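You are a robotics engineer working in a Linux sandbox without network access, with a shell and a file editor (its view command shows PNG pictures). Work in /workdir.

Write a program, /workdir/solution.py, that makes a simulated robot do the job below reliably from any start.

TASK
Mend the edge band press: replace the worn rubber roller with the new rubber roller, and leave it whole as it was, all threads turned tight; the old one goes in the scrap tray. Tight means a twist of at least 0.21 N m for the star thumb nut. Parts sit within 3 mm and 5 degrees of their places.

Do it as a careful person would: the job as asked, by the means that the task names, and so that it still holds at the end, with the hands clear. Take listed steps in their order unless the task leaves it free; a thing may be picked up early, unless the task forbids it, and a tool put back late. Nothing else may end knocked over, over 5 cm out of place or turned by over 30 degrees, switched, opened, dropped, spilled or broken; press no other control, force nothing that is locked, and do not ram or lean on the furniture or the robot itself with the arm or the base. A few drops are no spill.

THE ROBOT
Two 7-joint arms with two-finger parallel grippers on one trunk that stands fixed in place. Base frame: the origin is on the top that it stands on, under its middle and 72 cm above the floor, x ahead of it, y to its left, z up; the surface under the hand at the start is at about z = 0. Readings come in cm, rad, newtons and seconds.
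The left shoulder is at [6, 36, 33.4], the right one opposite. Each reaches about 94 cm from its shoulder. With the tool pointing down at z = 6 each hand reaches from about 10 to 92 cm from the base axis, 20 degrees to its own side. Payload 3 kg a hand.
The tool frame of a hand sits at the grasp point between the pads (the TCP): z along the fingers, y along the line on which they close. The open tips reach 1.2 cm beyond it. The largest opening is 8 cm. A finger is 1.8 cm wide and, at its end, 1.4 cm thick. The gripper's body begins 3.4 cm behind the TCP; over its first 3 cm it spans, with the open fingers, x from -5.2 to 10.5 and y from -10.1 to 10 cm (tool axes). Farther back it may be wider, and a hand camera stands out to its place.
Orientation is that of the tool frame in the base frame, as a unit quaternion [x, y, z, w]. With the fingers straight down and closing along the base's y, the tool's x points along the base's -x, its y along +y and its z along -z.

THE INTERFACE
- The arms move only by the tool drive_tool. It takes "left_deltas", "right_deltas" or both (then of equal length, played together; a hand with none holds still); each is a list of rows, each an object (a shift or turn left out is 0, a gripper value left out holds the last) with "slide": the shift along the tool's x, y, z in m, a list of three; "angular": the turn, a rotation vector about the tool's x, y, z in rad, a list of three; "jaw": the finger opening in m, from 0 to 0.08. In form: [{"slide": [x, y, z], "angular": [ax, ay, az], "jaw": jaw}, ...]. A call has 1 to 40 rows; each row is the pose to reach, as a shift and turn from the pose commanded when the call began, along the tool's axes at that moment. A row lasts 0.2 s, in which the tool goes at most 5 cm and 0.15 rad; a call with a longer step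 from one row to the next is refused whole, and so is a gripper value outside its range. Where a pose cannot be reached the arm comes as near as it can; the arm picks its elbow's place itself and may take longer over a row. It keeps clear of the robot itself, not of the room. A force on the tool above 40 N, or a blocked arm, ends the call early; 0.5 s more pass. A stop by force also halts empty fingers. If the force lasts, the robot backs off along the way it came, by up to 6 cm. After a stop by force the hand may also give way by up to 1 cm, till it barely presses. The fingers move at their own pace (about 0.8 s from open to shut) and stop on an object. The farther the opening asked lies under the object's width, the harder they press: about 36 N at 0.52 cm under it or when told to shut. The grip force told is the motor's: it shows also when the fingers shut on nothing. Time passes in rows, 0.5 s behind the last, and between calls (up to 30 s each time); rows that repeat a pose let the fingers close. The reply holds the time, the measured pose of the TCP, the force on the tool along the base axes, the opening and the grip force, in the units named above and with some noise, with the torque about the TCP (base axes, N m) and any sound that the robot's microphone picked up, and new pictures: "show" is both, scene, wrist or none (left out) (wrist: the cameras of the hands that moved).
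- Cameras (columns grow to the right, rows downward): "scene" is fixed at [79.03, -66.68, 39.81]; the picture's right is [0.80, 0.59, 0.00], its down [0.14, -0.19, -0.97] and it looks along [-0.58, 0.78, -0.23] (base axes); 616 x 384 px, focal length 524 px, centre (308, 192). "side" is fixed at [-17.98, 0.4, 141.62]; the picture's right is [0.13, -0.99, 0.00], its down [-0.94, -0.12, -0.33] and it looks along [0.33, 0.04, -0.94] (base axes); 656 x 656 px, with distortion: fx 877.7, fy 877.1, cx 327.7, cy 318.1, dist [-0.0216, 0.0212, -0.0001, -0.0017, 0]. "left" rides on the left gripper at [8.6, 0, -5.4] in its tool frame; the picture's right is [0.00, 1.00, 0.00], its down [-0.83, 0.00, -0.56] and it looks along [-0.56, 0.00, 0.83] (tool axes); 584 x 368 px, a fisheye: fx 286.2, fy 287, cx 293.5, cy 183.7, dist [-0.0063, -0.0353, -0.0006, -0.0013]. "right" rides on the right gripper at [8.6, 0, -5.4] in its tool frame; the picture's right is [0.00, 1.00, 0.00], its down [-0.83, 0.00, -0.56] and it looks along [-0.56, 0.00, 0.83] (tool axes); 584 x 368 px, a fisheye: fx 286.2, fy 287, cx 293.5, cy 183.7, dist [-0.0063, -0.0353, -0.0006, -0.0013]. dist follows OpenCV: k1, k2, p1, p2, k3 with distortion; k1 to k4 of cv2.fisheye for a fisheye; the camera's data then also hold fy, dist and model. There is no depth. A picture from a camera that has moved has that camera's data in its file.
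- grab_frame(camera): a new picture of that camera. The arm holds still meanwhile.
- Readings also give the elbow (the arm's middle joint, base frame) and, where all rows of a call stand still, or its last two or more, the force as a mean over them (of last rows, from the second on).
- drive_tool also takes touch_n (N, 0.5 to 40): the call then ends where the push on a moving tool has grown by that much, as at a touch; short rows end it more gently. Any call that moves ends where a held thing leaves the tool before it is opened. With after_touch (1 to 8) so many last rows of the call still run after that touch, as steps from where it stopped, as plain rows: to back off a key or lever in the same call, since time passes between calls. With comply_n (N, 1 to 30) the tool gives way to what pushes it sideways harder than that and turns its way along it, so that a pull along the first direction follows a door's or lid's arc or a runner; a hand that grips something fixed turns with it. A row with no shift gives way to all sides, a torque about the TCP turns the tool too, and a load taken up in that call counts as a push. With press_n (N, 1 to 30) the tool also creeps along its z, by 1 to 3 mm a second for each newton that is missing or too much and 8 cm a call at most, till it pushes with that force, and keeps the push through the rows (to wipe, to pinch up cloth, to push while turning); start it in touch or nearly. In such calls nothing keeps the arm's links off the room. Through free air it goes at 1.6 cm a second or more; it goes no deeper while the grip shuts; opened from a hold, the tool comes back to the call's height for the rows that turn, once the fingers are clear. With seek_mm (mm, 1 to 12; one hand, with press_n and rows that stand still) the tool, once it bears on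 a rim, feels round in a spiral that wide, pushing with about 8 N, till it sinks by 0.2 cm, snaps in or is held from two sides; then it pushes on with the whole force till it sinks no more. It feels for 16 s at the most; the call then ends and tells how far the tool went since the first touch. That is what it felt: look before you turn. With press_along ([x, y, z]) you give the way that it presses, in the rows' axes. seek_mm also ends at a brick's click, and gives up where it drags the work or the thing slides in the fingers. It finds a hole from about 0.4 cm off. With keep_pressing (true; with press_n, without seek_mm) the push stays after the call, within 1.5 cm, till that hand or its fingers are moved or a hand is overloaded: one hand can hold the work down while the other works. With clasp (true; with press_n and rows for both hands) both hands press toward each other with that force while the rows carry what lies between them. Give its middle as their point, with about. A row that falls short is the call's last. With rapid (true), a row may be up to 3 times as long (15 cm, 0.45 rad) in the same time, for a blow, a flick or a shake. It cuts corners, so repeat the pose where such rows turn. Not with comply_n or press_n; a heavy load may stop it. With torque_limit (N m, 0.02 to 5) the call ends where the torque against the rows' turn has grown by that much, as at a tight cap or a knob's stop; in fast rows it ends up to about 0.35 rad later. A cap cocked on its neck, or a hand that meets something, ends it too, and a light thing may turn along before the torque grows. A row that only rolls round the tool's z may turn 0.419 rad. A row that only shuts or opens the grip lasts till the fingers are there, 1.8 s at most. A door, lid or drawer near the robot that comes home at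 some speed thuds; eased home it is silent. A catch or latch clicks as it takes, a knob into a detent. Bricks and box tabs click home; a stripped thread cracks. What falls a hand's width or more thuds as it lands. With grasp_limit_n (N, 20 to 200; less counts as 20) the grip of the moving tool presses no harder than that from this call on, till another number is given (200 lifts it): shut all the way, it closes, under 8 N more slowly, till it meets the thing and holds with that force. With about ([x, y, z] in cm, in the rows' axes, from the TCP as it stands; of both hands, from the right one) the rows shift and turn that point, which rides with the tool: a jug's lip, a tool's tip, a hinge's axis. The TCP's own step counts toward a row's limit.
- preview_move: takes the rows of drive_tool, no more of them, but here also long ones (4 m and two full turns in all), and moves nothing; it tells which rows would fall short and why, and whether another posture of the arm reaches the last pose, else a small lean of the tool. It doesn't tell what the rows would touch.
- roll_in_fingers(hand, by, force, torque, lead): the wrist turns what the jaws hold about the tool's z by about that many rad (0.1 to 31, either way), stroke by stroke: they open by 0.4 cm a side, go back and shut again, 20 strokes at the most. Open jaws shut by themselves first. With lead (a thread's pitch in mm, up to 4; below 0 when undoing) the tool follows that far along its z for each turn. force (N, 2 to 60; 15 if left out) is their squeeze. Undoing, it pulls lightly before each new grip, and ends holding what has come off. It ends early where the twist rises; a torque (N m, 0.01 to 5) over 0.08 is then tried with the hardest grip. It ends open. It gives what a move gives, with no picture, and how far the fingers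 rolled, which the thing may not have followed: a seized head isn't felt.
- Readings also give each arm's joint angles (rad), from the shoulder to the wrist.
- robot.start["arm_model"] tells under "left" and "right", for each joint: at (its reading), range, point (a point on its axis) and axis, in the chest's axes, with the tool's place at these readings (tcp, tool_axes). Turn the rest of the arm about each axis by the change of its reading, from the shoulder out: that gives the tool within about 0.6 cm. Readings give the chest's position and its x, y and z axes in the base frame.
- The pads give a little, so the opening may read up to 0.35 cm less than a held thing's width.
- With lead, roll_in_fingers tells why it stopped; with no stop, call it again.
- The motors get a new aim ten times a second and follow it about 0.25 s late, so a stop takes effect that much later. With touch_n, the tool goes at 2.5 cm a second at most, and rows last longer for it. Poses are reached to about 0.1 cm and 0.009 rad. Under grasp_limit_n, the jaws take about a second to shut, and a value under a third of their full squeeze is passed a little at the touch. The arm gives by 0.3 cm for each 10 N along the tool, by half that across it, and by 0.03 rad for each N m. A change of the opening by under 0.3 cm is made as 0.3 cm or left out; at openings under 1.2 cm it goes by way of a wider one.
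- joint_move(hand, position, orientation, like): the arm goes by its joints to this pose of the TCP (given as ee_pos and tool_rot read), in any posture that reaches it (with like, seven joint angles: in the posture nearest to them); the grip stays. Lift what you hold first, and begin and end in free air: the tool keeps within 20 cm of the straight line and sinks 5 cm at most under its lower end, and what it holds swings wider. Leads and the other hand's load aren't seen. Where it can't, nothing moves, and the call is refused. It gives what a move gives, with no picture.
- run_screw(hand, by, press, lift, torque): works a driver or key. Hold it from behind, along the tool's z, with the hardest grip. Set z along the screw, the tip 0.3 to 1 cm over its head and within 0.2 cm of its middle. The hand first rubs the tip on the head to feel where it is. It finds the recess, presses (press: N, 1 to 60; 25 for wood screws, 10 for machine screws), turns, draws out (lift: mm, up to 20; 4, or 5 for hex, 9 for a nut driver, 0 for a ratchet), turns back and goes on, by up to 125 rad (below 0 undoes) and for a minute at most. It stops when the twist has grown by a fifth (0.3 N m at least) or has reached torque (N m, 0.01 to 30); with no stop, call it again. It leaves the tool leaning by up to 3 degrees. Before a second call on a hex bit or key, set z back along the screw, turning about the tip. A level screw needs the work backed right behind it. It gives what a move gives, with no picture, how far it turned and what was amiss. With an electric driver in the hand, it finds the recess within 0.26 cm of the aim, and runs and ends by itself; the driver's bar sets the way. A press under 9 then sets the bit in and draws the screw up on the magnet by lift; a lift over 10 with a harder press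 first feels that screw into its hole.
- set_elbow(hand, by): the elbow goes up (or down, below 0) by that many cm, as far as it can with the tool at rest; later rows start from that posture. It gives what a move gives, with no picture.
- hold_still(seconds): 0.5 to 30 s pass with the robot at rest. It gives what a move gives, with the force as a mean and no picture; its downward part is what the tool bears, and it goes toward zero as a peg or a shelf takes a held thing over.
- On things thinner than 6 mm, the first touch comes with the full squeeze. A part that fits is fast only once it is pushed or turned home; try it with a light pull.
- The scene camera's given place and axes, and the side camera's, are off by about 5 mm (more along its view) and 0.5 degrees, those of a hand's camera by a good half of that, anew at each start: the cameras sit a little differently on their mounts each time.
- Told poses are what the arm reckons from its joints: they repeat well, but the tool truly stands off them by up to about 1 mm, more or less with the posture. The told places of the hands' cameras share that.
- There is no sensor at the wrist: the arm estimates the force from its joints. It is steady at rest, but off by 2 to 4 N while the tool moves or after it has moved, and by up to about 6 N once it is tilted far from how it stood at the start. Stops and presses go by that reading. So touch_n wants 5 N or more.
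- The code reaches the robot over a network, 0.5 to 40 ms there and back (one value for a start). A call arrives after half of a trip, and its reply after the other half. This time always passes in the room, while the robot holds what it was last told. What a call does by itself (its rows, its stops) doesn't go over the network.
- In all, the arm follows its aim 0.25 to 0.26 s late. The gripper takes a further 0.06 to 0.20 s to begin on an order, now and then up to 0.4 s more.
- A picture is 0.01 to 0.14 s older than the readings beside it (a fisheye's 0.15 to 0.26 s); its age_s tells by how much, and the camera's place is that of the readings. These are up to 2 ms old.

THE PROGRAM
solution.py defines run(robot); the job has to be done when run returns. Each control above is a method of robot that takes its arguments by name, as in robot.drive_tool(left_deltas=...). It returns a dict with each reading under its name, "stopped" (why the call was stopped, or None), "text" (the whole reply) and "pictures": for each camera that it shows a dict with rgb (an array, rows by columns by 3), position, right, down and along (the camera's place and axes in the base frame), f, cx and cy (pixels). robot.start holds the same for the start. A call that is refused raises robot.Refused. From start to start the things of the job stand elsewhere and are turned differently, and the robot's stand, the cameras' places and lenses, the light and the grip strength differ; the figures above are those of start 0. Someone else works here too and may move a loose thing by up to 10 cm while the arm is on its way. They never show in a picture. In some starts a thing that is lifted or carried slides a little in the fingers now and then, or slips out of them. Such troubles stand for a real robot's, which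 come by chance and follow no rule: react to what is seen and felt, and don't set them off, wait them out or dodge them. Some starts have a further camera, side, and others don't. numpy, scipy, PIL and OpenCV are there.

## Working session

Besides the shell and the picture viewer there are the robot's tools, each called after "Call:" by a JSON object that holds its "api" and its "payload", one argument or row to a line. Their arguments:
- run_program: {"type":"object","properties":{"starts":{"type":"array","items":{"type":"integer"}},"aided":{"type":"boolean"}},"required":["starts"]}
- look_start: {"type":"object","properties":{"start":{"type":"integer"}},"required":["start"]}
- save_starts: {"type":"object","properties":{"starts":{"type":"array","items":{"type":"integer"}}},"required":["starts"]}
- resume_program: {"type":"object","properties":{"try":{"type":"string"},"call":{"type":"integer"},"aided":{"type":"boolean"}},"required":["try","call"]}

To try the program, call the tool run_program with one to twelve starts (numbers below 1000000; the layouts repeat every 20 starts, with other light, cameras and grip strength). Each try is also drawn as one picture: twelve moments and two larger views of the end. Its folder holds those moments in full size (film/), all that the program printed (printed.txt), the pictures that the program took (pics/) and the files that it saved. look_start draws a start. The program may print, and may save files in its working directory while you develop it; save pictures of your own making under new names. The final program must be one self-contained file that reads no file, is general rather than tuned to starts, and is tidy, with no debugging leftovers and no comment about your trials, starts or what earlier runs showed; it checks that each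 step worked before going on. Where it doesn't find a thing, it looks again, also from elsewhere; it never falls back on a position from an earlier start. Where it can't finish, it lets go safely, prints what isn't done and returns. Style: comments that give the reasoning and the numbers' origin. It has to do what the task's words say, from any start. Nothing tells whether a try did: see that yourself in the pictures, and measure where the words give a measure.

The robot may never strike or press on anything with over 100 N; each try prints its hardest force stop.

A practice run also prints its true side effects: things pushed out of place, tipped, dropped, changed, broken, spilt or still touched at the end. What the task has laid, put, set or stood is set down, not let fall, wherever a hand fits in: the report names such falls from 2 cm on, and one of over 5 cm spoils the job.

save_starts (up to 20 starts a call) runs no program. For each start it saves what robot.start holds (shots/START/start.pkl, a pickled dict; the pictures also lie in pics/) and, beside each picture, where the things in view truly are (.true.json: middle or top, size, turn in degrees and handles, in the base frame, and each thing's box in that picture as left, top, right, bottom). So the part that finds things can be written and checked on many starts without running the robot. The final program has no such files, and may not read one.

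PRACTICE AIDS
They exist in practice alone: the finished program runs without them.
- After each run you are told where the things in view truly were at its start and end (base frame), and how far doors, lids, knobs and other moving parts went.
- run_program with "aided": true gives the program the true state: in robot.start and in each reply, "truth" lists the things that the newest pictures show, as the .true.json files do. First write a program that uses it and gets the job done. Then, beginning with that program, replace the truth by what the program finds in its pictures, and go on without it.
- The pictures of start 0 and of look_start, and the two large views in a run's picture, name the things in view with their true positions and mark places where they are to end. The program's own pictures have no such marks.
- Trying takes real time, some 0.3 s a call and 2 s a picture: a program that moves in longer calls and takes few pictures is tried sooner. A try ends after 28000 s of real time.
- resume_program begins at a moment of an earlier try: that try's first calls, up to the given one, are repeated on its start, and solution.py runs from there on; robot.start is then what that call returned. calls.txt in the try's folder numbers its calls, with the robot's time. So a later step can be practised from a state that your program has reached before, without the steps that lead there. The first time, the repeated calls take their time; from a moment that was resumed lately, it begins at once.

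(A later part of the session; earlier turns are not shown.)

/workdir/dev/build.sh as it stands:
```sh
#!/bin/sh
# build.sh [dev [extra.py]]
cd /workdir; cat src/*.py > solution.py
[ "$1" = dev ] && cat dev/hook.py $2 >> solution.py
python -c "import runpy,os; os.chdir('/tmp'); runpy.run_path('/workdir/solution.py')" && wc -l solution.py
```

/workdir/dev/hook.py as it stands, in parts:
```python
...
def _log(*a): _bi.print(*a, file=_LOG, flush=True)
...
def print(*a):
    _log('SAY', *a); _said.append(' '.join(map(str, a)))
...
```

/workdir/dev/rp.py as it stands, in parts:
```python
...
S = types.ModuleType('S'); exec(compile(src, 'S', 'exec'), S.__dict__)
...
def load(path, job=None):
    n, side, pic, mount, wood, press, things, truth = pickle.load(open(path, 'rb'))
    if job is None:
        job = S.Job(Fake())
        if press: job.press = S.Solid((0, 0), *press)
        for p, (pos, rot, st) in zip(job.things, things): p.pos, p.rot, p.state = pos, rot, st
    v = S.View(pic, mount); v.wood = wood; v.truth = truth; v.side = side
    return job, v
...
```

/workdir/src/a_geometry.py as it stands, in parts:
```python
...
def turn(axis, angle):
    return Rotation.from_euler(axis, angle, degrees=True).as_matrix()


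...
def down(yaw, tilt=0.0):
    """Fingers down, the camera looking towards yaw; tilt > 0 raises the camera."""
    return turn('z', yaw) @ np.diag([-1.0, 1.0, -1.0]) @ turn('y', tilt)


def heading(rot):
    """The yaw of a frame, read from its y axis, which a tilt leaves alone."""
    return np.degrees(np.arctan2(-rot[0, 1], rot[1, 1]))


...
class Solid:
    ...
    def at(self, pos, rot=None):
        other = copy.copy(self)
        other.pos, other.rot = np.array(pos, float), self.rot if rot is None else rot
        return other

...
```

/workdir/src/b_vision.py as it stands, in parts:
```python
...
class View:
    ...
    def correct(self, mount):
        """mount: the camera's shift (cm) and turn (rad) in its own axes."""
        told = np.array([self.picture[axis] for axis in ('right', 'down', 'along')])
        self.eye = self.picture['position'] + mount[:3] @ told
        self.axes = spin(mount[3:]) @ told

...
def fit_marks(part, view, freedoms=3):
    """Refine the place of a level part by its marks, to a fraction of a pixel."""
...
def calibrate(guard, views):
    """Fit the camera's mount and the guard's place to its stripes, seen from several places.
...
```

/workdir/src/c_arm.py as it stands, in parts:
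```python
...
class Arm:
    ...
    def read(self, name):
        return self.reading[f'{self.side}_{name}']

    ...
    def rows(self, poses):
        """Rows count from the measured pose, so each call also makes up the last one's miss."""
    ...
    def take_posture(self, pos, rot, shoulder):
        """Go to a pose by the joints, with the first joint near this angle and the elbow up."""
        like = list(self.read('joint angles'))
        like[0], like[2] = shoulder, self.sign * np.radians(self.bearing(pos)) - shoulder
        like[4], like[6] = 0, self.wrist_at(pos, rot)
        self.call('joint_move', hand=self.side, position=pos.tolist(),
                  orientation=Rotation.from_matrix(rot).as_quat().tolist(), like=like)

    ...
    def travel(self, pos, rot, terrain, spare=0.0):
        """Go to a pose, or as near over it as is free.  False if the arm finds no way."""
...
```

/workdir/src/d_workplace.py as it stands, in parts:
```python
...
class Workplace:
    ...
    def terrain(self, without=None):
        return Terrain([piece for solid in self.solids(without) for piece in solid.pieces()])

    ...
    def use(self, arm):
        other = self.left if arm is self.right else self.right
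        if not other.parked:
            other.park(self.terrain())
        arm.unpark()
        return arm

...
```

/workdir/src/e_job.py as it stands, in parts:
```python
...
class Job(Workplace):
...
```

```bash
cd /workdir/runs && grep -E "^(TEST|AT|SEEK|INHAND seek|FAILED|SAY|STEP)" 014_start7/log.txt | cut -c1-330 | head -62; echo; grep -E "^(TEST|AT|SEEK|INHAND seek|FAILED|SAY)" 014_start13/log.txt | cut -c1-130 | head -52
```

```text
STEP 24 t25 stand_new_roller new roller
STEP 79 t121 take_off star nut
STEP 105 t204 take_off star nut
STEP 130 t290 <lambda> finger guard
TEST finger guard 0.25 0 0 seat [27.82  3.04 13.05]
AT [ 0.05 -0.08  0.02]
TEST finger guard 0 0.25 0 seat [27.82  3.06 13.03]
AT [-0.23  0.06  1.69]
SEEK 5.1 [ 0.05  0.13 -0.04] stopped in row 2 (right hand): it sank and bears again, or is held from two sides; the commanded pose is now the measured one | ["right joints allow a turn about the tool's z of: [2.618, -3.142]", 'the right tool went since the first touch: [0.29, 0.03, -1.73]', 'head pan, tilt: [-0.192, 1.15]']
INHAND seek [ 0.07 -0.03 -0.09] tilt 0 [27.9, 3.1, 12.3]
TEST finger guard 0.1 -0.15 0.6 seat [27.82  3.09 13.09]
AT [ 0.06 -0.09  0.02]
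STEP 204 t378 <lambda> spacer sleeve
TEST spacer sleeve 0.25 0 0 seat [27.82 -6.76 11.59]
AT [-0.28  0.06  3.52]
SEEK 5.6 [-0.05 -0.06 -0.01] stopped in row 2 (right hand): it sank and bears again, or is held from two sides; the commanded pose is now the measured one | ["right joints allow a turn about the tool's z of: [1.047, -4.538]", 'the right tool went since the first touch: [0.24, -0.12, -3.53]', 'head pan, tilt: [-0.192, 1.15]']
INHAND seek [-0.01  0.02 -0.01] tilt 0 [27.8, -6.8, 11.1]
TEST spacer sleeve 0 -0.25 0 seat [27.81 -6.76 11.61]
AT [ 0.03 -0.21  3.52]
SEEK 7.7 [ 0.07 -0.05  0.01] stopped in row 2 (right hand): it sank and bears again, or is held from two sides; the commanded pose is now the measured one | ["right joints allow a turn about the tool's z of: [1.047, -4.538]", 'the right tool went since the first touch: [0.02, 0.05, -1.83]', 'head pan, tilt: [-0.192, 1.15]']
INHAND seek [0.02 0.01 0.01] tilt 0 [27.9, -6.8, 11.1]
TEST spacer sleeve -0.25 0.25 0 seat [27.89 -6.76 11.6 ]
AT [0.23 0.26 3.52]
SEEK 6.1 [ 0.07  0.01 -0.  ] stopped in row 2 (right hand): it sank and bears again, or is held from two sides; the commanded pose is now the measured one | ["right joints allow a turn about the tool's z of: [1.047, -4.538]", 'the right tool went since the first touch: [-0.16, -0.26, -3.53]', 'head pan, tilt: [-0.192, 1.15]']
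INHAND seek [ 0.01 -0.05  0.  ] tilt 0 [27.9, -6.8, 11.1]
STEP 284 t481 take_off spacer sleeve
STEP 301 t508 <lambda> yoke
TEST yoke 0.2 0 0 seat [27.82  3.1  10.7 ]
AT [-0.02 -0.12  2.58]
SEEK 5.9 [ 0.07 -0.04 -0.07] stopped in row 2 (right hand): it sank and bears again, or is held from two sides; the commanded pose is now the measured one | ["right joints allow a turn about the tool's z of: [2.618, -3.316]", 'the right tool went since the first touch: [0.08, 0.07, -2.64]', 'head pan, tilt: [-0.192, 1.15]']
INHAND seek [-0.01 -0.01 -0.02] tilt 0 [27.9, 3.0, 9.8]
TEST yoke 0 0.2 0 seat [27.82  3.08 10.75]
AT [-0.15  0.08  4.34]
SEEK 5.2 [ 0.03  0.01 -0.03] stopped in row 2 (right hand): it sank and bears again, or is held from two sides; the commanded pose is now the measured one | ["right joints allow a turn about the tool's z of: [2.618, -3.316]", 'the right tool went since the first touch: [0.17, -0.05, -4.36]', 'head pan, tilt: [-0.192, 1.15]']
INHAND seek [ 0.02  0.05 -0.03] tilt 0 [27.8, 3.0, 9.8]
TEST yoke -0.15 -0.15 0 seat [27.82  3.07 10.71]
AT [0.16 0.2  4.33]
SEEK 4.5 [ 0.1  -0.03  1.7 ] stopped in row 2 (right hand): it sank and bears again, or is held from two sides; the commanded pose is now the measured one | ["right joints allow a turn about the tool's z of: [2.618, -3.142]", 'the right tool went since the first touch: [-0.08, -0.27, -2.63]', 'head pan, tilt: [-0.192, 1.15]']
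INHAND seek [0.07 0.01 0.01] tilt 5 [27.9, 3.0, 11.5]
SEEK 3.1 [ 0.07 -0.02  0.88] stopped in row 2 (right hand): it sank and bears again, or is held from two sides; the commanded pose is now the measured one | ["right joints allow a turn about the tool's z of: [2.618, -3.84]", 'the right tool went since the first touch: [-0.01, 0.01, -0.79]', 'head pan, tilt: [-0.192, 1.15]']
INHAND seek [ 0.07 -0.01 -0.01] tilt 4 [27.9, 3.0, 10.7]
FAILED
STEP 378 t608 <lambda> brass collar
TEST brass collar 0.25 0 0 seat [27.8   3.    9.59]
AT [-0.06 -0.26  2.21]
SEEK 4.4 [ 0.03 -0.02 -0.04] stopped in row 2 (right hand): it sank and bears again, or is held from two sides; the commanded pose is now the measured one | ["right joints allow a turn about the tool's z of: [2.269, -4.189]", 'the right tool went since the first touch: [0.1, 0.2, -2.25]', 'head pan, tilt: [-0.192, 1.15]']
INHAND seek [ 0.04  0.04 -0.04] tilt 0 [27.8, 3.0, 8.8]
SAY Trying again, as the brass collar slipped out of the fingers.
SAY Trying again, as the fingers did not close on the brass collar as they should.
SAY Trying again, as the fingers did not close on the brass collar as they should.
SAY Trying again, as the fingers did not close on the brass collar as they should.
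SAY Trying again, as the fingers did not close on the brass collar as they should.
SAY Trying again, as the fingers did not close on the brass collar as they should.
SAY Trying again, as the fingers did not close on the brass collar as they should.
SAY Trying again, as the fingers did not close on the brass collar as they should.
SAY Trying again, as the fingers did not close on the brass collar as they should.
SAY Trying again, as the fingers did not close on the brass collar as they should.
SAY Stopped, as the brass collar could not be handled in 10 tries.  Not done: brass collar taken off, worn roller put in the scrap tray.

TEST finger guard 0.25 0 0 seat [27.92 22.99 13.09]
AT [ 0.02 -0.1   0.01]
TEST finger guard 0 0.25 0 seat [27.92 22.94 12.96]
AT [-0.25  0.01  1.69]
SEEK 4.2 [-0.17 -0.03  0.86] stopped in row 2 (right hand): it sank and bears again, or is held from two sides; the commanded pose
INHAND seek [ 0.02 -0.05 -0.09] tilt 5 [27.8, 22.9, 13.2]
SEEK 5.4 [-0.03  0.08 -0.04] stopped in row 2 (right hand): it sank and bears again, or is held from two sides; the commanded pose
INHAND seek [-0.   -0.01 -0.09] tilt 0 [27.9, 23.0, 12.3]
TEST finger guard 0.1 -0.15 0.6 seat [27.92 22.9  13.05]
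AT [ 0.13 -0.02  0.9 ]
SEEK 4.5 [-0.07  0.   -0.05] stopped in row 2 (right hand): it sank and bears again, or is held from two sides; the commanded pose
INHAND seek [-0.01  0.05 -0.09] tilt 0 [27.8, 23.0, 12.3]
TEST spacer sleeve 0.25 0 0 seat [27.98 13.13 11.59]
AT [-0.22  0.01  3.51]
SEEK 6.1 [ 0.01  0.06 -0.01] stopped in row 2 (right hand): it sank and bears again, or is held from two sides; the commanded pose
INHAND seek [ 0.08  0.01 -0.01] tilt 0 [27.9, 13.2, 11.1]
TEST spacer sleeve 0 -0.25 0 seat [28.   13.13 11.52]
AT [ 0.03 -0.22  3.53]
SEEK 6.2 [ 0.04  0.04 -0.01] stopped in row 2 (right hand): it sank and bears again, or is held from two sides; the commanded pose
INHAND seek [ 0.11 -0.07 -0.01] tilt 0 [27.9, 13.1, 11.1]
TEST spacer sleeve -0.25 0.25 0 seat [27.96 13.13 11.55]
AT [0.24 0.27 3.55]
SEEK 4.7 [-0.05  0.17  1.84] stopped in row 2 (right hand): it sank and bears again, or is held from two sides; the commanded pose
INHAND seek [ 0.02 -0.   -0.06] tilt 0 [27.9, 13.3, 13.0]
SEEK 4.5 [-0.07  0.07  0.01] stopped in row 2 (right hand): it sank and bears again, or is held from two sides; the commanded pose
INHAND seek [0.01 0.   0.01] tilt 0 [27.9, 13.2, 11.1]
TEST yoke 0.2 0 0 seat [27.92 22.92 10.72]
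AT [ 0.05 -0.09  2.57]
SEEK 8.8 [-0.06  0.02 -0.03] stopped in row 2 (right hand): it sank and bears again, or is held from two sides; the commanded pose
INHAND seek [-0.05  0.06 -0.03] tilt 0 [27.8, 23.0, 9.8]
TEST yoke 0 0.2 0 seat [27.92 22.9  10.71]
AT [-0.18  0.07  4.29]
SEEK 3.6 [-0.24 -0.07  3.48] stopped in row 2 (right hand): it sank and bears again, or is held from two sides; the commanded pose
INHAND seek [-0.13 -0.02  0.01] tilt 5 [27.7, 23.0, 13.3]
SEEK 3.5 [-0.21 -0.24  2.77] stopped in row 2 (right hand): it sank and bears again, or is held from two sides; the commanded pose
INHAND seek [-0.06  0.02  0.01] tilt 9 [27.7, 22.8, 12.6]
FAILED
SAY Trying again, as the yoke sticks.
SAY Trying again, as the yoke sticks.
SAY Trying again, as the yoke sticks.
SAY Trying again, as the yoke sticks.
SAY Trying again, as the yoke sticks.
SAY While recovering: the yoke slipped out of the fingers.
SAY Trying again, as the fingers did not close on the yoke as they should.
SAY Trying again, as the fingers did not close on the yoke as they should.
SAY Trying again, as the fingers did not close on the yoke as they should.
SAY Trying again, as the yoke sticks.
SAY Trying again, as the yoke sticks.
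SAY While recovering: the yoke slipped out of the fingers.
SAY Stopped, as the yoke could not be handled in 10 tries.  Not done: yoke taken off, brass collar taken off, worn roller put in t
```

```bash
cd /workdir/runs && awk '/^STEP 378/{f=1} f' 014_start7/log.txt | cut -c1-150 | sed -n '26,56p'; echo;  grep -n -B14 -m1 "^SAY" 014_start1/log.txt | cut -c1-190; grep -E "^(SAY|NOVIEW|PRESS)" 014_start1/log.txt | cut -c1-100 | uniq -c
```

```text
INHAND seek [ 0.04  0.04 -0.04] tilt 0 [27.8, 3.0, 8.8]
402 t640 drive r 2  [27.83, 2.99, 9.55] yaw 69.89 z(0.003 0.007) F [-0.4, -0.9, 0.0] gap 4.32 q7 -0.03 el [15, -25, 63]  
403 t641 drive r 4  [27.82, 2.95, 13.24] yaw 69.89 z(0.003 0.007) F [-0.1, -1.6, -0.3] gap 4.32 q7 -0.108 el [12, -27, 64]  
405 t642 drive r 2  [27.85, 3.05, 13.2] yaw 69.89 z(0.001 -0.002) F [0.0, -2.1, 0.3] gap 4.32 q7 -0.099 el [12, -27, 64]  
406 t644 drive r 7 T [27.85, 3.1, 10.2] yaw 69.89 z(0.001 -0.002) F [0.0, -2.8, 0.2] gap 4.32 q7 -0.037 el [15, -25, 63]  
407 t645 drive r 2 T [27.76, 2.99, 9.81] yaw 69.89 z(0.001 -0.002) F [-0.1, -2.6, -0.3] gap 4.32 q7 -0.028 el [15, -25, 63]  
408 t646 drive r 2 T [27.81, 3.11, 9.61] yaw 70.30 z(-0.003 0.008) F [0.5, -2.5, -0.4] gap 4.32 q7 -0.044 el [15, -25, 63]  
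409 t647 drive r 2  [27.86, 3.1, 9.61] yaw 70.30 z(-0.003 0.008) F [0.6, -2.5, -0.1] gap 2.72 q7 -0.045 el [15, -25, 63]  
410 t649 drive r 7 T [27.89, 3.08, 12.5] yaw 70.30 z(-0.003 0.008) F [-0.7, -2.0, -1.0] gap 2.01 q7 -0.106 el [13, -27, 64] the held thing left the to
SAY Trying again, as the brass collar slipped out of the fingers.
411 t650 drive r 2  [27.9, 3.08, 12.5] yaw 70.30 z(-0.003 0.008) F [-0.7, -1.9, -0.8] gap 4.01 q7 -0.106 el [13, -27, 64]  
412 t652 drive r 3  [27.86, 3.11, 14.46] yaw 70.30 z(-0.003 0.008) F [-1.3, -2.4, 0.5] gap 4.01 q7 -0.143 el [11, -28, 65]  
413 t653 drive r 2  [27.86, 3.12, 14.46] yaw 70.30 z(-0.003 0.008) F [-1.2, -2.3, 0.5] gap 5.81 q7 -0.143 el [11, -28, 65]  
415 t654 drive r 2  [27.83, 2.99, 14.46] yaw 69.80 z(-0.003 -0.002) F [-1.0, -2.2, 0.2] gap 5.81 q7 -0.129 el [11, -28, 65]  
416 t656 drive r 5 T [27.92, 2.96, 12.38] yaw 70.21 z(0.003 0.002) F [-0.1, -3.3, 0.7] gap 5.81 q7 -0.089 el [13, -27, 64]  
417 t656 drive r 1 T [27.88, 3.02, 12.23] yaw 70.21 z(0.003 -0.005) F [-1.0, -1.8, 1.0] gap 5.81 q7 -0.079 el [13, -26, 64]  
418 t658 drive r 3 T [27.77, 3.03, 11.82] yaw 69.64 z(-0.003 0.005) F [-0.1, -1.6, 0.3] gap 5.81 q7 -0.082 el [14, -26, 64]  
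419 t659 drive r 2  [27.77, 3.03, 11.82] yaw 69.64 z(-0.003 0.005) F [0.0, -1.6, 0.1] gap 2.01 q7 -0.082 el [14, -26, 64]  
SAY Trying again, as the fingers did not close on the brass collar as they should.
420 t660 drive r 2  [27.77, 3.03, 11.82] yaw 69.64 z(-0.003 0.005) F [-0.1, -1.7, 0.3] gap 4.01 q7 -0.082 el [14, -26, 64]  
421 t661 drive r 3  [27.85, 3.02, 14.41] yaw 69.64 z(-0.003 0.005) F [0.4, -1.3, -1.2] gap 4.01 q7 -0.134 el [12, -28, 64]  
423 t664 drive r 11  [36.84, -6.87, 36.1] yaw 0.14 z(-0.422 -0.002) F [0.5, -1.3, 0.5] gap 4.01 q7 0.546 el [7, -34, 66]  
424 pic right
425 t666 drive r 2  [36.85, -6.87, 36.07] yaw 0.14 z(-0.422 -0.002) F [0.4, -1.3, 0.2] gap 5.81 q7 0.546 el [7, -34, 66]  
427 t669 drive r 10  [27.84, 2.98, 14.44] yaw 0.23 z(-0.002 0.002) F [-0.8, -2.8, 0.6] gap 5.81 q7 1.091 el [12, -28, 64]  
428 t670 drive r 4 T [27.88, 3.04, 12.47] yaw -0.46 z(0.006 -0.002) F [0.2, -1.8, -1.2] gap 5.81 q7 1.161 el [13, -27, 64]  
429 t671 drive r 2 T [27.88, 3.04, 12.16] yaw 0.23 z(-0.004 -0.000) F [1.4, -2.3, -0.9] gap 5.81 q7 1.143 el [14, -27, 64]  
430 t672 drive r 3 T [27.89, 3.05, 11.81] yaw 0.23 z(-0.004 0.002) F [0.9, -2.5, -1.0] gap 5.81 q7 1.152 el [14, -26, 64]  
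431 t674 drive r 2  [27.9, 3.04, 11.81] yaw 0.23 z(-0.004 0.002) F [1.0, -2.4, -1.1] gap 2.01 q7 1.152 el [14, -26, 64]  
SAY Trying again, as the fingers did not close on the brass collar as they should.
432 t675 drive r 2  [27.9, 3.04, 11.8] yaw 0.23 z(-0.004 -0.000) F [1.0, -2.4, -1.1] gap 4.01 q7 1.152 el [14, -26, 64]  

57-65 t126 drive r 7 T [22.84, 8.19, 15.84] yaw -70.21 z(0.000 -0.003) F [-0.7, 0.0, -2.7] gap 3.11 q7 -3.403 el [21, -31, 62]  
58-66 t127 drive r 2 T [22.86, 8.19, 16.42] yaw -70.21 z(0.000 0.000) F [-0.8, 0.3, -2.4] gap 3.11 q7 -3.412 el [21, -31, 62]  
59-68 t133 drive r 25  [35.53, -5.06, 4.41] yaw 150.20 z(0.003 -0.005) F [-0.8, 0.3, -1.2] gap 3.11 q7 -1.332 el [23, -28, 60]  
60-69 t134 drive r 5 T [35.54, -5.05, 3.5] yaw 150.09 z(0.003 -0.005) F [-0.6, 0.7, 0.1] gap 3.11 q7 -1.3 el [24, -28, 60] the force on the tool changed by as much as was asked; the c 
61-70 t135 drive r 2  [35.54, -5.05, 3.49] yaw 150.09 z(0.003 -0.005) F [-0.5, 0.9, -0.5] gap 4.71 q7 -1.299 el [24, -28, 60]  
62-71 t137 drive r 5  [35.57, -5.08, 8.55] yaw 150.09 z(0.005 -0.003) F [-0.8, -0.1, -1.6] gap 4.71 q7 -1.487 el [20, -30, 62]  
63-STEP 71 t137 take_off star nut
64-73 t142 drive r 22  [31.97, 7.9, 36.09] yaw -0.11 z(-0.429 0.000) F [-1.1, 0.0, -1.1] gap 4.71 q7 0.833 el [12, -29, 65]  
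65-74 pic right
66-75 t143 drive r 2  [31.97, 7.9, 36.07] yaw -0.00 z(-0.429 0.000) F [-1.1, -0.2, -1.2] gap 4.4 q7 0.831 el [12, -29, 65]  
67-76 preview row 5: the arm would meet the other arm; short by 4.0 cm and 0.0 rad; no clear posture reaches the last pose f
68-77 preview row 6: the arm would meet the other arm; short by 0.8 cm and 0.0 rad; no clear posture reaches the last pose f
69-78 preview row 8: the arm would meet the other arm; short by 5.3 cm and 0.035 rad; no clear posture reaches the last pose
70-79 preview row 7: the arm would meet the other arm; short by 1.5 cm and 0.0 rad; no clear posture reaches the last pose f
71:SAY Trying again, as the right hand cannot get at the star nut.
      1 PRESS [23.235 17.563] 0.24 [0. 0. 0.] [0. 0. 0.]
      1 PRESS [22.796 17.921] 0.409 [ 0.16 -0.18 -0.23] [ 0.13 -0.29  0.22]
     10 SAY Trying again, as the right hand cannot get at the star nut.
      1 SAY Stopped, as the star nut could not be handled in 10 tries.  Not done: star nut taken off, finger
```

```bash
cd /workdir/runs && ls 010_start1 | head; tail -42 010_start1/solution.py | cut -c1-200; cut -c1-200 010_start1/log.txt | tail -40; head -8 014_start1/log.txt | cut -c1-150
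```

```text
calls.txt
film
film.png
log.txt
pics
pics.pkl
printed.txt
solution.py
        for i in list(range(1,n+1))+[n]*hold:
            r={'slide':list(map(float,d*i/n/100)),'angular':list(map(float,rv*i/n))}
            if jaw is not None: r['jaw']=jaw/100
            rows.append(r)
        return rows
    def move(s,h,p,R=None,step=4.0,ang=0.13,jaw=None,hold=1,**k):
        rows=s.rows(h,p,R,step,ang,jaw,hold)[:40]
        r=s.call('drive_tool',**{h+'_deltas':rows},**k)
        s.st(h,'to '+str(np.round(p,2)))
        return r
    def roll(s,h,a,pre=[],post=[],**k):
        n=int(math.ceil(abs(a)/0.41))
        rows=pre+[{'angular':[0,0,a*i/n]} for i in range(1,n+1)]
        rows+=[dict(rows[-1],**x) for x in post]
        s.call('drive_tool',**{h+'_deltas':rows},**k); s.st(h,'roll %.2f'%a)
    def toq7(s,h,q):
        s.roll(h,q-s.last[h+'_joint angles'][6])
    def yaw(s,h):
        R=s.pose(h)[1]; return math.degrees(math.atan2(-R[0,1],R[1,1]))
    def jaw(s,h,w,**k):
        r=s.call('drive_tool',**{h+'_deltas':[{'jaw':w/100}]*2},**k)
        s.st(h,'jaw %.1f'%w)
        return r
    def pic(s,c,*names):
        s.n+=1
        r=s.r.grab_frame(camera=c)
        log(s.n,'pic',c,[(t['name'],t['centre'],t['yaw'],t['tilt']) for t in r.get('truth',[]) if 'centre' in t and any(n in t['name'] for n in names)])
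        s.pics.append((s.n,c,r['pictures'][c],s.pose(c) if c in('left','right') else None,r.get('truth')))
        pickle.dump(s.pics,open('pics.pkl','wb'))
        return r
def get(r,name):
    return [t for t in r['truth'] if t['name']==name]
def run(robot):
    b=B(robot)
    # left camera looks level at the right hand
    Rl=down(-90,-56)
    b.move('left',[40,22,40],down(-45,-28)); b.move('left',[40,22,36],Rl,hold=2)
    b.move('right',[40,-4,26],down(0),hold=2); b.pic('left')
    b.move('right',[40,-4,26],down(90),hold=2); b.pic('left')
    b.move('right',[40,-4,26],down(0),hold=2)
    b.move('right',[40,-4,26],down(-60),hold=2); b.pic('left')
    b.jaw('right',3); b.move('right',[40,-4,26],down(60),hold=2); b.move('right',[40,-4,26],down(90),hold=2); b.pic('left')
1 to [40 22 40] 2.4 [39.98, 21.96, 40.02] F [0.5, 1.0, -0.1] Tz 0.03 gap 8.01 0.0 q7 -0.731  
2 to [40 22 36] 4.9 [40.03, 22.0, 35.95] F [-0.6, 0.9, 1.2] Tz 0.31 gap 8.01 0.0 q7 -1.836  
3 to [40 -4 26] 6.8 [40.0, -3.99, 25.97] F [-0.2, 0.1, -0.8] Tz -0.06 gap 8.01 0.0 q7 0.737  
4 pic left []
5 to [40 -4 26] 10.4 [40.01, -4.01, 26.01] F [-0.3, 0.4, -2.5] Tz -0.04 gap 8.01 0.0 q7 -0.826  
6 pic left []
7 to [40 -4 26] 14.0 [39.99, -4.01, 26.04] F [-0.6, 0.4, -1.4] Tz 0.06 gap 8.01 0.0 q7 0.735  
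8 to [40 -4 26] 16.7 [39.99, -3.99, 25.97] F [-0.5, 0.3, -1.7] Tz 0.03 gap 8.01 0.0 q7 1.761  
9 pic left []
10 jaw 3.0 18.3 [39.99, -3.99, 25.97] F [-0.4, 0.5, -1.8] Tz 0.01 gap 2.98 0.0 q7 1.761  
11 to [40 -4 26] 22.6 [40.04, -3.97, 26.01] F [-0.5, 1.6, -1.4] Tz -0.02 gap 2.98 0.1 q7 -0.312  
12 to [40 -4 26] 24.5 [39.98, -4.03, 25.99] F [-0.2, 1.4, -1.1] Tz 0.04 gap 2.98 0.0 q7 -0.822  
13 pic left []
2 t3 drive l 11  [61.73, 41.81, 48.0] yaw 5.96 z(0.002 0.002) F [-2.3, 0.6, 0.5] gap 8.01 q7 0.0 el [14, 37, 65]  
3 t5 joint l 0  [61.7, 41.85, 48.01] yaw 5.96 z(0.002 0.000) F [-2.2, -0.3, 0.0] gap 8.01 q7 0.0 el [14, 37, 65] (None, None) 
5 t8 drive r 9  [32.97, -1.96, 36.02] yaw 0.09 z(-0.420 0.002) F [-0.6, 1.3, -0.3] gap 8.01 q7 0.667 el [7, -34, 66]  
6 pic right
PRESS [23.235 17.563] 0.24 [0. 0. 0.] [0. 0. 0.]
8 t10 drive r 7  [26.28, 10.54, 24.92] yaw 0.11 z(-0.006 0.002) F [0.2, 0.2, -2.4] gap 8.01 q7 1.148 el [9, -29, 65]  
9 pic right
11 t12 drive r 6  [24.28, 22.53, 18.92] yaw 0.11 z(0.002 -0.006) F [-1.6, 0.5, -1.5] gap 8.01 q7 1.412 el [16, -19, 60]  
```

```bash
cd /workdir && cat > dev/exp_guard.py <<'EOF'

import re
def _run(px):
    job = Job(px); R, L = job.right, job.left
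    job.use(R); T = job.terrain()
    R.travel(np.array([40., 20, 30]), down(0), T)
    R.travel(np.array([40., 20, 30]), down(110), T)
    for q1, reach, z in ((0.85, 56, 48), (0.0, 56, 48), (1.5, 56, 48), (-0.7, 56, 48), (0.85, 66, 44), (0.4, 56, 48)):
        pos = np.r_[L.shoulder, z] + reach * turn('z', 6)[:, 0]
        L.take_posture(pos, down(6), q1)
        _log('LEFT', L.read('joint angles'))
        for zz in (14.2, 17.3):
            out = []
            for yaw in range(-20, 281, 20):
                a = np.array([40., 20, zz]); b = np.array([22.9, 27.8, zz])
                poses = [(a, down(110 + (yaw - 110) * k / 4)) for k in range(5)] + [(a + (b - a) * k / 10, down(yaw)) for k in range(1, 11)]
                t = px.r.preview_move(right_deltas=R.rows(poses))['text']
                m = re.search(r'row (\d+): (.*?); short by ([\d.]+) cm', t)
                out.append('%d:%s' % (yaw, 'ok' if 'short' not in t else '%.1f%s' % ((15 - int(m[1])) * 1.88 + float(m[3]), 'o' if 'other arm' in m[2] else 'j' if 'joint' in m[2] else m[2])))
            _log('RES', zz, ' '.join(out))
EOF
dev/build.sh dev dev/exp_guard.py
```

```text
1680 solution.py
```

Call:
{"api": "run_program", "payload": {
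  "starts": [1]
}}

```text
start 1: the program ran to its end; ended at 31 s after 205 calls; force stops 0; side effects: none; picture: runs/015_start1/film.png
truly, at the start (base frame, cm): steel roller middle [22.9, 23.0, 6.8], turned -90.0 degrees; steel roller middle [22.9, 13.0, 6.8], turned -90.0 degrees; new rubber roller middle [19.9, -1.0, 3.8], turned -90.0 degrees; brass collar middle [22.9, 18.0, 8.8], turned -90.0 degrees; roller yoke middle [22.9, 18.0, 9.8], turned -90.0 degrees; spacer sleeve middle [22.9, 27.8, 11.1], turned -90.0 degrees; spacer sleeve middle [22.9, 8.2, 11.1], turned -90.0 degrees; finger guard middle [22.9, 18.0, 12.3], turned -90.0 degrees; star thumb nut middle [22.9, 27.8, 13.6], turned -90.0 degrees; star thumb nut middle [22.9, 8.2, 13.6], turned -90.0 degrees; worn rubber roller middle [22.9, 18.0, 6.2], turned -90.0 degrees; scrap top [23.9, -14.0, 2.2], turned -90.0 degrees; lid middle [76.0, 16.0, 23.6], turned 70.0 degrees; hinge leaflet middle [59.4, -4.5, 13.3], turned -90.0 degrees; white spirit bottle middle [76.0, 16.0, 12.2], turned 70.0 degrees; press leaflet middle [59.4, 40.5, 13.3], turned -90.0 degrees
truly, at the end (base frame, cm): steel roller middle [22.9, 23.0, 6.8], turned -90.0 degrees; steel roller middle [22.9, 13.0, 6.8], turned -90.0 degrees; new rubber roller middle [19.9, -1.0, 3.8], turned -90.0 degrees; brass collar middle [22.9, 18.0, 8.8], turned -90.0 degrees; roller yoke middle [22.9, 18.0, 9.8], turned -90.0 degrees; spacer sleeve middle [22.9, 27.8, 11.1], turned -90.0 degrees; spacer sleeve middle [22.9, 8.2, 11.1], turned -90.0 degrees; finger guard middle [22.9, 18.0, 12.3], turned -90.0 degrees; star thumb nut middle [22.9, 27.8, 13.6], turned -90.0 degrees; star thumb nut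 middle [22.9, 8.2, 13.6], turned -90.0 degrees; worn rubber roller middle [22.9, 18.0, 6.2], turned -90.0 degrees; scrap top [23.9, -14.0, 2.2], turned -90.0 degrees; press job board middle [31.9, 18.0, 1.9], turned -90.0 degrees; press base middle [22.4, 18.0, 7.8], turned -90.0 degrees; press leaflet middle [59.4, 40.5, 13.3], turned -90.0 degrees; lid middle [76.0, 16.0, 23.6], turned 70.0 degrees
0 messages; last:
```

```bash
cd /workdir/runs && grep -E "^(LEFT|RES|Trace)|Error|REFUSED" 015_start1/log.txt | cut -c1-260
```

```text
LEFT [-0.29, -0.007, 0.185, 1.698, -0.003, 1.449, 0.0]
RES 14.2 -20:ok 0:ok 20:ok 40:ok 60:ok 80:ok 100:ok 120:ok 140:ok 160:ok 180:ok 200:ok 220:ok 240:ok 260:ok 280:ok
RES 17.3 -20:ok 0:ok 20:ok 40:ok 60:ok 80:ok 100:ok 120:ok 140:ok 160:ok 180:ok 200:ok 220:ok 240:ok 260:ok 280:ok
LEFT [-0.29, -0.007, 0.185, 1.698, -0.003, 1.449, 0.0]
RES 14.2 -20:ok 0:ok 20:ok 40:ok 60:ok 80:ok 100:ok 120:ok 140:ok 160:ok 180:ok 200:ok 220:ok 240:ok 260:ok 280:ok
RES 17.3 -20:ok 0:ok 20:ok 40:ok 60:ok 80:ok 100:ok 120:ok 140:ok 160:ok 180:ok 200:ok 220:ok 240:ok 260:ok 280:ok
LEFT [1.491, 0.108, -1.66, 1.696, 0.105, 1.454, -0.075]
RES 14.2 -20:0.7o 0:ok 20:ok 40:2.3o 60:1.8o 80:ok 100:ok 120:ok 140:ok 160:ok 180:ok 200:2.1o 220:2.3o 240:2.3o 260:1.9o 280:ok
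RES 17.3 -20:0.4o 0:ok 20:2.0o 40:4.3o 60:4.3o 80:0.9o 100:ok 120:ok 140:ok 160:ok 180:1.5o 200:3.4o 220:3.5o 240:3.5o 260:3.3o 280:0.4o
LEFT [0.19, -0.007, -0.293, 1.698, 0.0, 1.449, 0.002]
RES 14.2 -20:ok 0:ok 20:ok 40:ok 60:ok 80:ok 100:ok 120:ok 140:ok 160:ok 180:ok 200:ok 220:ok 240:ok 260:ok 280:ok
RES 17.3 -20:ok 0:ok 20:ok 40:ok 60:ok 80:ok 100:ok 120:ok 140:ok 160:ok 180:ok 200:ok 220:ok 240:ok 260:ok 280:ok
LEFT [0.459, 0.419, -0.74, 1.337, 0.281, 1.492, -0.154]
RES 14.2 -20:ok 0:ok 20:ok 40:ok 60:ok 80:ok 100:ok 120:ok 140:ok 160:ok 180:ok 200:ok 220:ok 240:ok 260:ok 280:ok
RES 17.3 -20:ok 0:ok 20:ok 40:ok 60:ok 80:ok 100:ok 120:ok 140:ok 160:ok 180:ok 200:ok 220:ok 240:ok 260:ok 280:ok
LEFT [0.187, -0.005, -0.29, 1.693, -0.003, 1.454, 0.002]
RES 14.2 -20:ok 0:ok 20:ok 40:ok 60:ok 80:ok 100:ok 120:ok 140:ok 160:ok 180:ok 200:ok 220:ok 240:ok 260:ok 280:ok
RES 17.3 -20:ok 0:ok 20:ok 40:ok 60:ok 80:ok 100:ok 120:ok 140:ok 160:ok 180:ok 200:ok 220:ok 240:ok 260:ok 280:ok
```

```bash
cd /workdir && cat > dev/fk.py <<'EOF'
import pickle,numpy as np
from scipy.spatial.transform import Rotation as Ro
from scipy.optimize import least_squares
st=pickle.load(open('/workdir/shots/0/start.pkl','rb'))
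def fk(side,q):
    m=st['arm_model'][side]; R=np.eye(3); t=np.zeros(3); pts=[]
    for a,p,ax,qq in zip(m['at'],m['point'],m['axis'],q):
        p=np.array(p); r=Ro.from_rotvec(np.array(ax)/np.linalg.norm(ax)*(qq-a)).as_matrix()
        pts.append(R@p+t); t=R@(p-r@p)+t; R=R@r
    return R@m['tcp']+t+(0,0,33.38), R@np.array(m['tool_axes']).T, np.array(pts)+(0,0,33.38)
if __name__=='__main__':
  np.set_printoptions(precision=2,suppress=True)
  for side,s in (('right',1),('left',-1)):
    for pos in ((56,-36*s,54),(54,-36*s,52)):
      for q1 in (0.5,0.7):
        def f(x):
            p,R,_=fk(side,[q1,*x]); return np.r_[p-pos,50*Ro.from_matrix(np.diag([-1.,1,-1])@R).as_rotvec()]
        r=least_squares(f,[-0.2,-q1,1.7,0,1.6,0]); print(side,pos,q1,r.x,round(r.cost,4),fk(side,[q1,*r.x])[2][3])
EOF
python dev/fk.py
```

```text
right (56, -36, 54) 0.5 [-0.19 -0.44  1.72 -0.08  1.59  0.06] 0.0 [  9.   -38.37  65.82]
right (56, -36, 54) 0.7 [-0.21 -0.61  1.72 -0.12  1.59  0.1 ] 0.0 [  9.11 -39.57  65.7 ]
right (54, -36, 52) 0.5 [-0.27 -0.42  1.85 -0.11  1.54  0.09] 0.0 [  6.66 -39.51  65.85]
right (54, -36, 52) 0.7 [-0.3  -0.59  1.85 -0.16  1.54  0.14] 0.0 [  6.86 -41.24  65.61]
left (56, 36, 54) 0.5 [-0.19 -0.44  1.72 -0.08  1.59  0.06] 0.0 [ 9.01 38.37 65.82]
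left (56, 36, 54) 0.7 [-0.21 -0.61  1.72 -0.12  1.59  0.1 ] 0.0 [ 9.11 39.57 65.7 ]
left (54, 36, 52) 0.5 [-0.27 -0.42  1.85 -0.11  1.54  0.09] 0.0 [ 6.66 39.51 65.85]
left (54, 36, 52) 0.7 [-0.3  -0.59  1.85 -0.16  1.54  0.14] 0.0 [ 6.87 41.24 65.61]
```

```bash
cd /workdir && cat > dev/t_cal2.py <<'EOF'
import sys; sys.path.insert(0,'/workdir/dev')
from rp import *
np.set_printoptions(precision=2,suppress=True,linewidth=200)
for d in sys.argv[1:]:
    fs=sorted(glob.glob(f'/workdir/runs/{d}/v*.pkl'))[:7]
    if len(fs)<7: continue
    j,_=load(fs[1]); vs=[load(f,j)[1] for f in fs[1:7]]
    for v in vs: v.correct(np.zeros(6))
    g=j.guard.at(j.guard.pos,j.guard.rot)
    m,g2,miss=S.calibrate(g,vs[:5])
    vs[5].correct(m)
    t=[t for t in vs[0].truth if t['name']=='finger guard'][0]['centre']
    print(d,'err',g2.pos[:2]-t[:2],'yaw %.2f'%S.heading(g2.rot),'miss %.2f'%miss,m[:3],np.degrees(m[3:]))
    print('    ',' '.join(str(np.r_[(f.pos-g2.pos)[:2],S.heading(f.rot)-S.heading(g2.rot)]) for v in vs for f in [S.fit_marks(g2,v)]))
EOF
python dev/t_cal2.py 012_start0 013_start{0,2,7,10,13,17} 014_start{1,7,13}
```

```text
012_start0 err [ 0.07 -0.12] yaw -0.24 miss 0.19 [ 0.15  0.02 -0.17] [ 0.11  0.09 -0.2 ]
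     [-0.01  0.02  0.21] [ 0.04 -0.02 -0.16] [ 0.   -0.01  0.02] [-0.03  0.01 -0.04] [-0.01  0.    0.17] [-0.01 -0.01  0.26]
013_start0 err [ 0.07 -0.11] yaw 0.03 miss 0.17 [ 0.14 -0.1  -0.13] [ 0.44 -0.12 -0.12]
     [-0.02  0.01  0.24] [ 0.02 -0.01 -0.05] [-0.    0.   -0.22] [ 0.   -0.01 -0.05] [-0.    0.01  0.11] [-0.05  0.02  0.16]
013_start2 err [ 0.06 -0.04] yaw 0.14 miss 0.22 [-0.03  0.1  -0.28] [-0.05 -0.16 -0.04]
     [0.   0.   0.08] [0.01 0.   0.16] [ 0.04 -0.02 -0.11] [-0.02 -0.01 -0.23] [-0.03  0.03 -0.07] [ 0.05 -0.05 -0.1 ]
013_start7 err [-0.09  0.03] yaw 0.04 miss 0.25 [ 0.11 -0.17 -0.25] [ 0.82 -0.07  0.11]
     [ 0.01 -0.02  0.33] [0.   0.01 0.08] [-0.02  0.02 -0.21] [-0.   -0.02 -0.26] [0.03 0.01 0.14] [-0.01  0.04  0.11]
013_start10 err [0.05 0.05] yaw -0.17 miss 0.17 [-0.    0.1   0.06] [ 0.17  0.51 -0.11]
     [-0.02  0.01  0.04] [-0.01 -0.   -0.01] [ 0.01  0.01 -0.39] [ 0.03 -0.02  0.21] [-0.    0.    0.01] [ 0.01  0.   -0.11]
013_start13 err [ 0.07 -0.05] yaw -0.07 miss 0.26 [ 0.05 -0.01 -0.46] [0.58 0.12 0.17]
     [-0.04  0.    0.08] [0.02 0.01 0.17] [ 0.02  0.01 -0.39] [-0.   -0.02  0.01] [ 0.03  0.01 -0.02] [-0.11 -0.01  0.27]
013_start17 err [ 0.02 -0.01] yaw 0.19 miss 0.22 [0.42 0.08 0.36] [0.24 0.06 0.16]
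     [-0.02  0.02  0.24] [-0.   -0.02 -0.23] [-0.01  0.02 -0.27] [ 0.04 -0.01 -0.12] [-0.01 -0.    0.39] [-0.01  0.08  0.11]
014_start1 err [-0.1  -0.08] yaw 0.41 miss 0.34 [ 0.16 -0.18 -0.23] [ 0.13 -0.29  0.22]
     [0.   0.01 0.02] [ 0.04 -0.02  0.19] [-0.01 -0.   -0.2 ] [ 0.03 -0.03 -0.16] [-0.07  0.06  0.02] [0.02 0.01 0.19]
014_start7 err [-0.08  0.04] yaw 0.15 miss 0.24 [ 0.19 -0.19 -0.23] [0.88 0.22 0.23]
     [-0.02  0.01  0.11] [ 0.   -0.01 -0.02] [-0.01  0.02 -0.37] [ 0.04 -0.03 -0.02] [0.01 0.01 0.14] [-0.03  0.05  0.17]
014_start13 err [ 0.02 -0.07] yaw 0.31 miss 0.27 [ 0.05  0.05 -0.46] [0.45 0.06 0.54]
     [-0.01  0.01  0.12] [ 0.01 -0.01  0.21] [-0.01  0.02 -0.42] [ 0.03 -0.03 -0.01] [ 0.    0.02 -0.07] [0.01 0.01 0.3 ]
```

```bash
cd /workdir/runs && awk '/^STEP 1206/{f=1} f' 013_start0/log.txt | cut -c1-175 | sed -n '20,58p'
```

```text
1225 t1895 drive r 1 T [23.01, 17.67, 15.87] yaw -93.00 z(0.001 -0.001) F [-0.2, -1.8, 1.4] gap 3.1 q7 -2.738  
1226 t1896 drive r 1 T [22.98, 17.61, 15.86] yaw -92.43 z(-0.006 0.006) F [0.4, -1.2, 1.0] gap 3.1 q7 -2.747  
1227 t1897 drive r 1 T [23.01, 17.63, 15.67] yaw -93.00 z(0.001 0.001) F [0.4, -0.8, 2.8] gap 3.1 q7 -2.737  
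1228 pic right
INHAND settle star nut [-0.07 -0.01  0.02] tilt 0
1229 t1898 drive r 4 T [23.02, 17.67, 15.46] yaw -93.00 z(0.001 0.001) F [-1.0, -1.5, 2.7] gap 3.1 q7 -2.735 the force on the tool changed by as much as was asked; the c 
1230 t1899 drive r 5 T [23.02, 17.67, 15.46] yaw -93.00 z(0.001 0.001) F [-1.3, -0.2, 2.8] gap 3.1 q7 -2.737 the force on the tool changed by as much as was asked; the c 
1231 t1902 drive r 13  [23.03, 17.63, 15.48] yaw -30.27 z(0.004 0.001) F [0.4, -0.8, 1.2] gap 3.1 q7 1.979  
1232 t1904 drive r 6 T [23.02, 17.56, 16.32] yaw -30.60 z(0.004 -0.001) F [-1.1, 2.2, -0.3] gap 3.1 q7 1.977  
1233 t1905 drive r 2 T [22.99, 17.59, 16.92] yaw -30.74 z(0.004 -0.001) F [-1.2, 0.4, -0.9] gap 3.1 q7 1.97  
1234 t1913 drive r 40  [23.1, 17.84, 16.39] yaw -100.71 z(-0.003 0.000) F [-0.5, -0.6, 0.6] gap 3.1 q7 -2.63  
1235 t1914 drive r 2  [23.01, 17.82, 16.45] yaw -92.43 z(-0.001 -0.001) F [0.0, 0.4, 1.6] gap 3.1 q7 -2.761  
1236 t1915 drive r 1 T [23.04, 17.82, 16.23] yaw -92.43 z(-0.001 -0.001) F [-1.4, 0.0, 1.4] gap 3.1 q7 -2.759  
1237 t1916 drive r 1 T [22.99, 17.81, 16.0] yaw -93.00 z(0.006 0.006) F [-1.3, -0.8, 2.9] gap 3.1 q7 -2.744  
1238 t1916 drive r 1 T [23.03, 17.81, 15.9] yaw -92.59 z(-0.003 0.000) F [-1.9, -0.7, 2.2] gap 3.1 q7 -2.758  
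1239 t1917 drive r 1 T [23.02, 17.86, 15.8] yaw -92.92 z(0.001 -0.004) F [-0.3, 0.0, 1.3] gap 3.1 q7 -2.751  
1240 t1918 drive r 1 T [23.0, 17.86, 15.71] yaw -92.92 z(-0.000 -0.003) F [0.4, -0.1, -0.2] gap 3.1 q7 -2.749  
1241 pic right
INHAND settle star nut [-0.1   0.   -0.04] tilt 0
1242 t1919 drive r 4 T [22.94, 17.83, 14.97] yaw -92.92 z(-0.000 -0.006) F [2.1, -1.0, 2.9] gap 3.1 q7 -2.744 the force on the tool changed by as much as was asked; the c 
1243 t1922 drive r 13  [22.9, 17.8, 14.86] yaw -30.85 z(0.001 0.004) F [-3.7, -2.5, 0.2] gap 3.1 q7 1.984  
1244 t1924 drive r 7 T [22.9, 17.8, 14.87] yaw -30.96 z(-0.001 0.002) F [-4.8, -4.2, 2.2] gap 3.1 q7 1.983 the force on the tool changed by as much as was asked; the c 
1245 t1925 drive r 2  [22.9, 17.8, 14.87] yaw -30.96 z(-0.001 0.002) F [-5.0, -4.3, 2.3] gap 3.1 q7 1.983  
1246 t1933 drive r 31  [22.9, 17.8, 14.64] yaw -20.28 z(-0.000 -0.002) F [-3.3, -2.0, 0.3] gap 3.05 q7 1.801  
1247 t1940 drive r 30  [22.92, 17.79, 14.59] yaw -20.15 z(0.000 0.000) F [-3.3, -1.9, 3.5] gap 3.05 q7 1.806  
1248 t1947 drive r 30  [22.92, 17.79, 14.49] yaw -19.92 z(0.004 -0.003) F [-4.1, -1.3, 0.7] gap 3.05 q7 1.803  
1249 t1954 drive r 30  [22.85, 17.82, 14.35] yaw -19.92 z(0.000 0.000) F [-6.7, -1.7, 2.1] gap 3.05 q7 1.812  
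1250 t1963 drive r 30  [22.89, 17.8, 14.25] yaw -19.23 z(0.002 0.002) F [-1.6, -1.5, -0.7] gap 3.05 q7 1.796  
1251 t2010 roll_ r 0  [22.95, 17.78, 14.15] yaw -175.30 z(-0.002 0.004) F [-0.4, -0.4, 1.7] gap 4.75 q7 -1.52 ('the twist at the wrist rose to the torque asked for', 6.754) 
1252 t2022 roll_ r 0  [22.93, 17.78, 14.12] yaw -176.79 z(-0.004 -0.000) F [-0.6, 1.3, 0.0] gap 4.75 q7 -1.499 ('the twist at the wrist rose to the torque asked for', 0.017) 
1253 t2023 drive r 2  [22.94, 17.78, 14.13] yaw -176.79 z(-0.004 -0.000) F [-0.9, 1.4, 0.3] gap 4.75 q7 -1.499  
1254 t2024 drive r 4  [22.96, 17.76, 17.36] yaw -176.79 z(-0.004 -0.002) F [-0.9, -0.4, 0.8] gap 4.75 q7 -1.546  
STEP 1254 t2024 put_on star nut
1255 t2030 drive r 26  [32.02, -2.15, 35.96] yaw -0.05 z(-0.418 0.004) F [-1.9, 0.0, 1.3] gap 4.75 q7 0.56  
1256 pic right
1257 t2033 drive r 9  [22.92, 7.84, 19.0] yaw -0.11 z(-0.008 -0.006) F [0.9, -1.3, 1.5] gap 4.75 q7 1.197  
1258 pic right
PRESS [23.025  7.915] 0.017 [ 0.14 -0.1  -0.13] [ 0.44 -0.12 -0.12]
1260 t2036 drive r 10  [39.66, -10.91, 12.29] yaw 0.23 z(0.004 0.008) F [-1.3, -1.6, 0.0] gap 4.75 q7 0.733  
```

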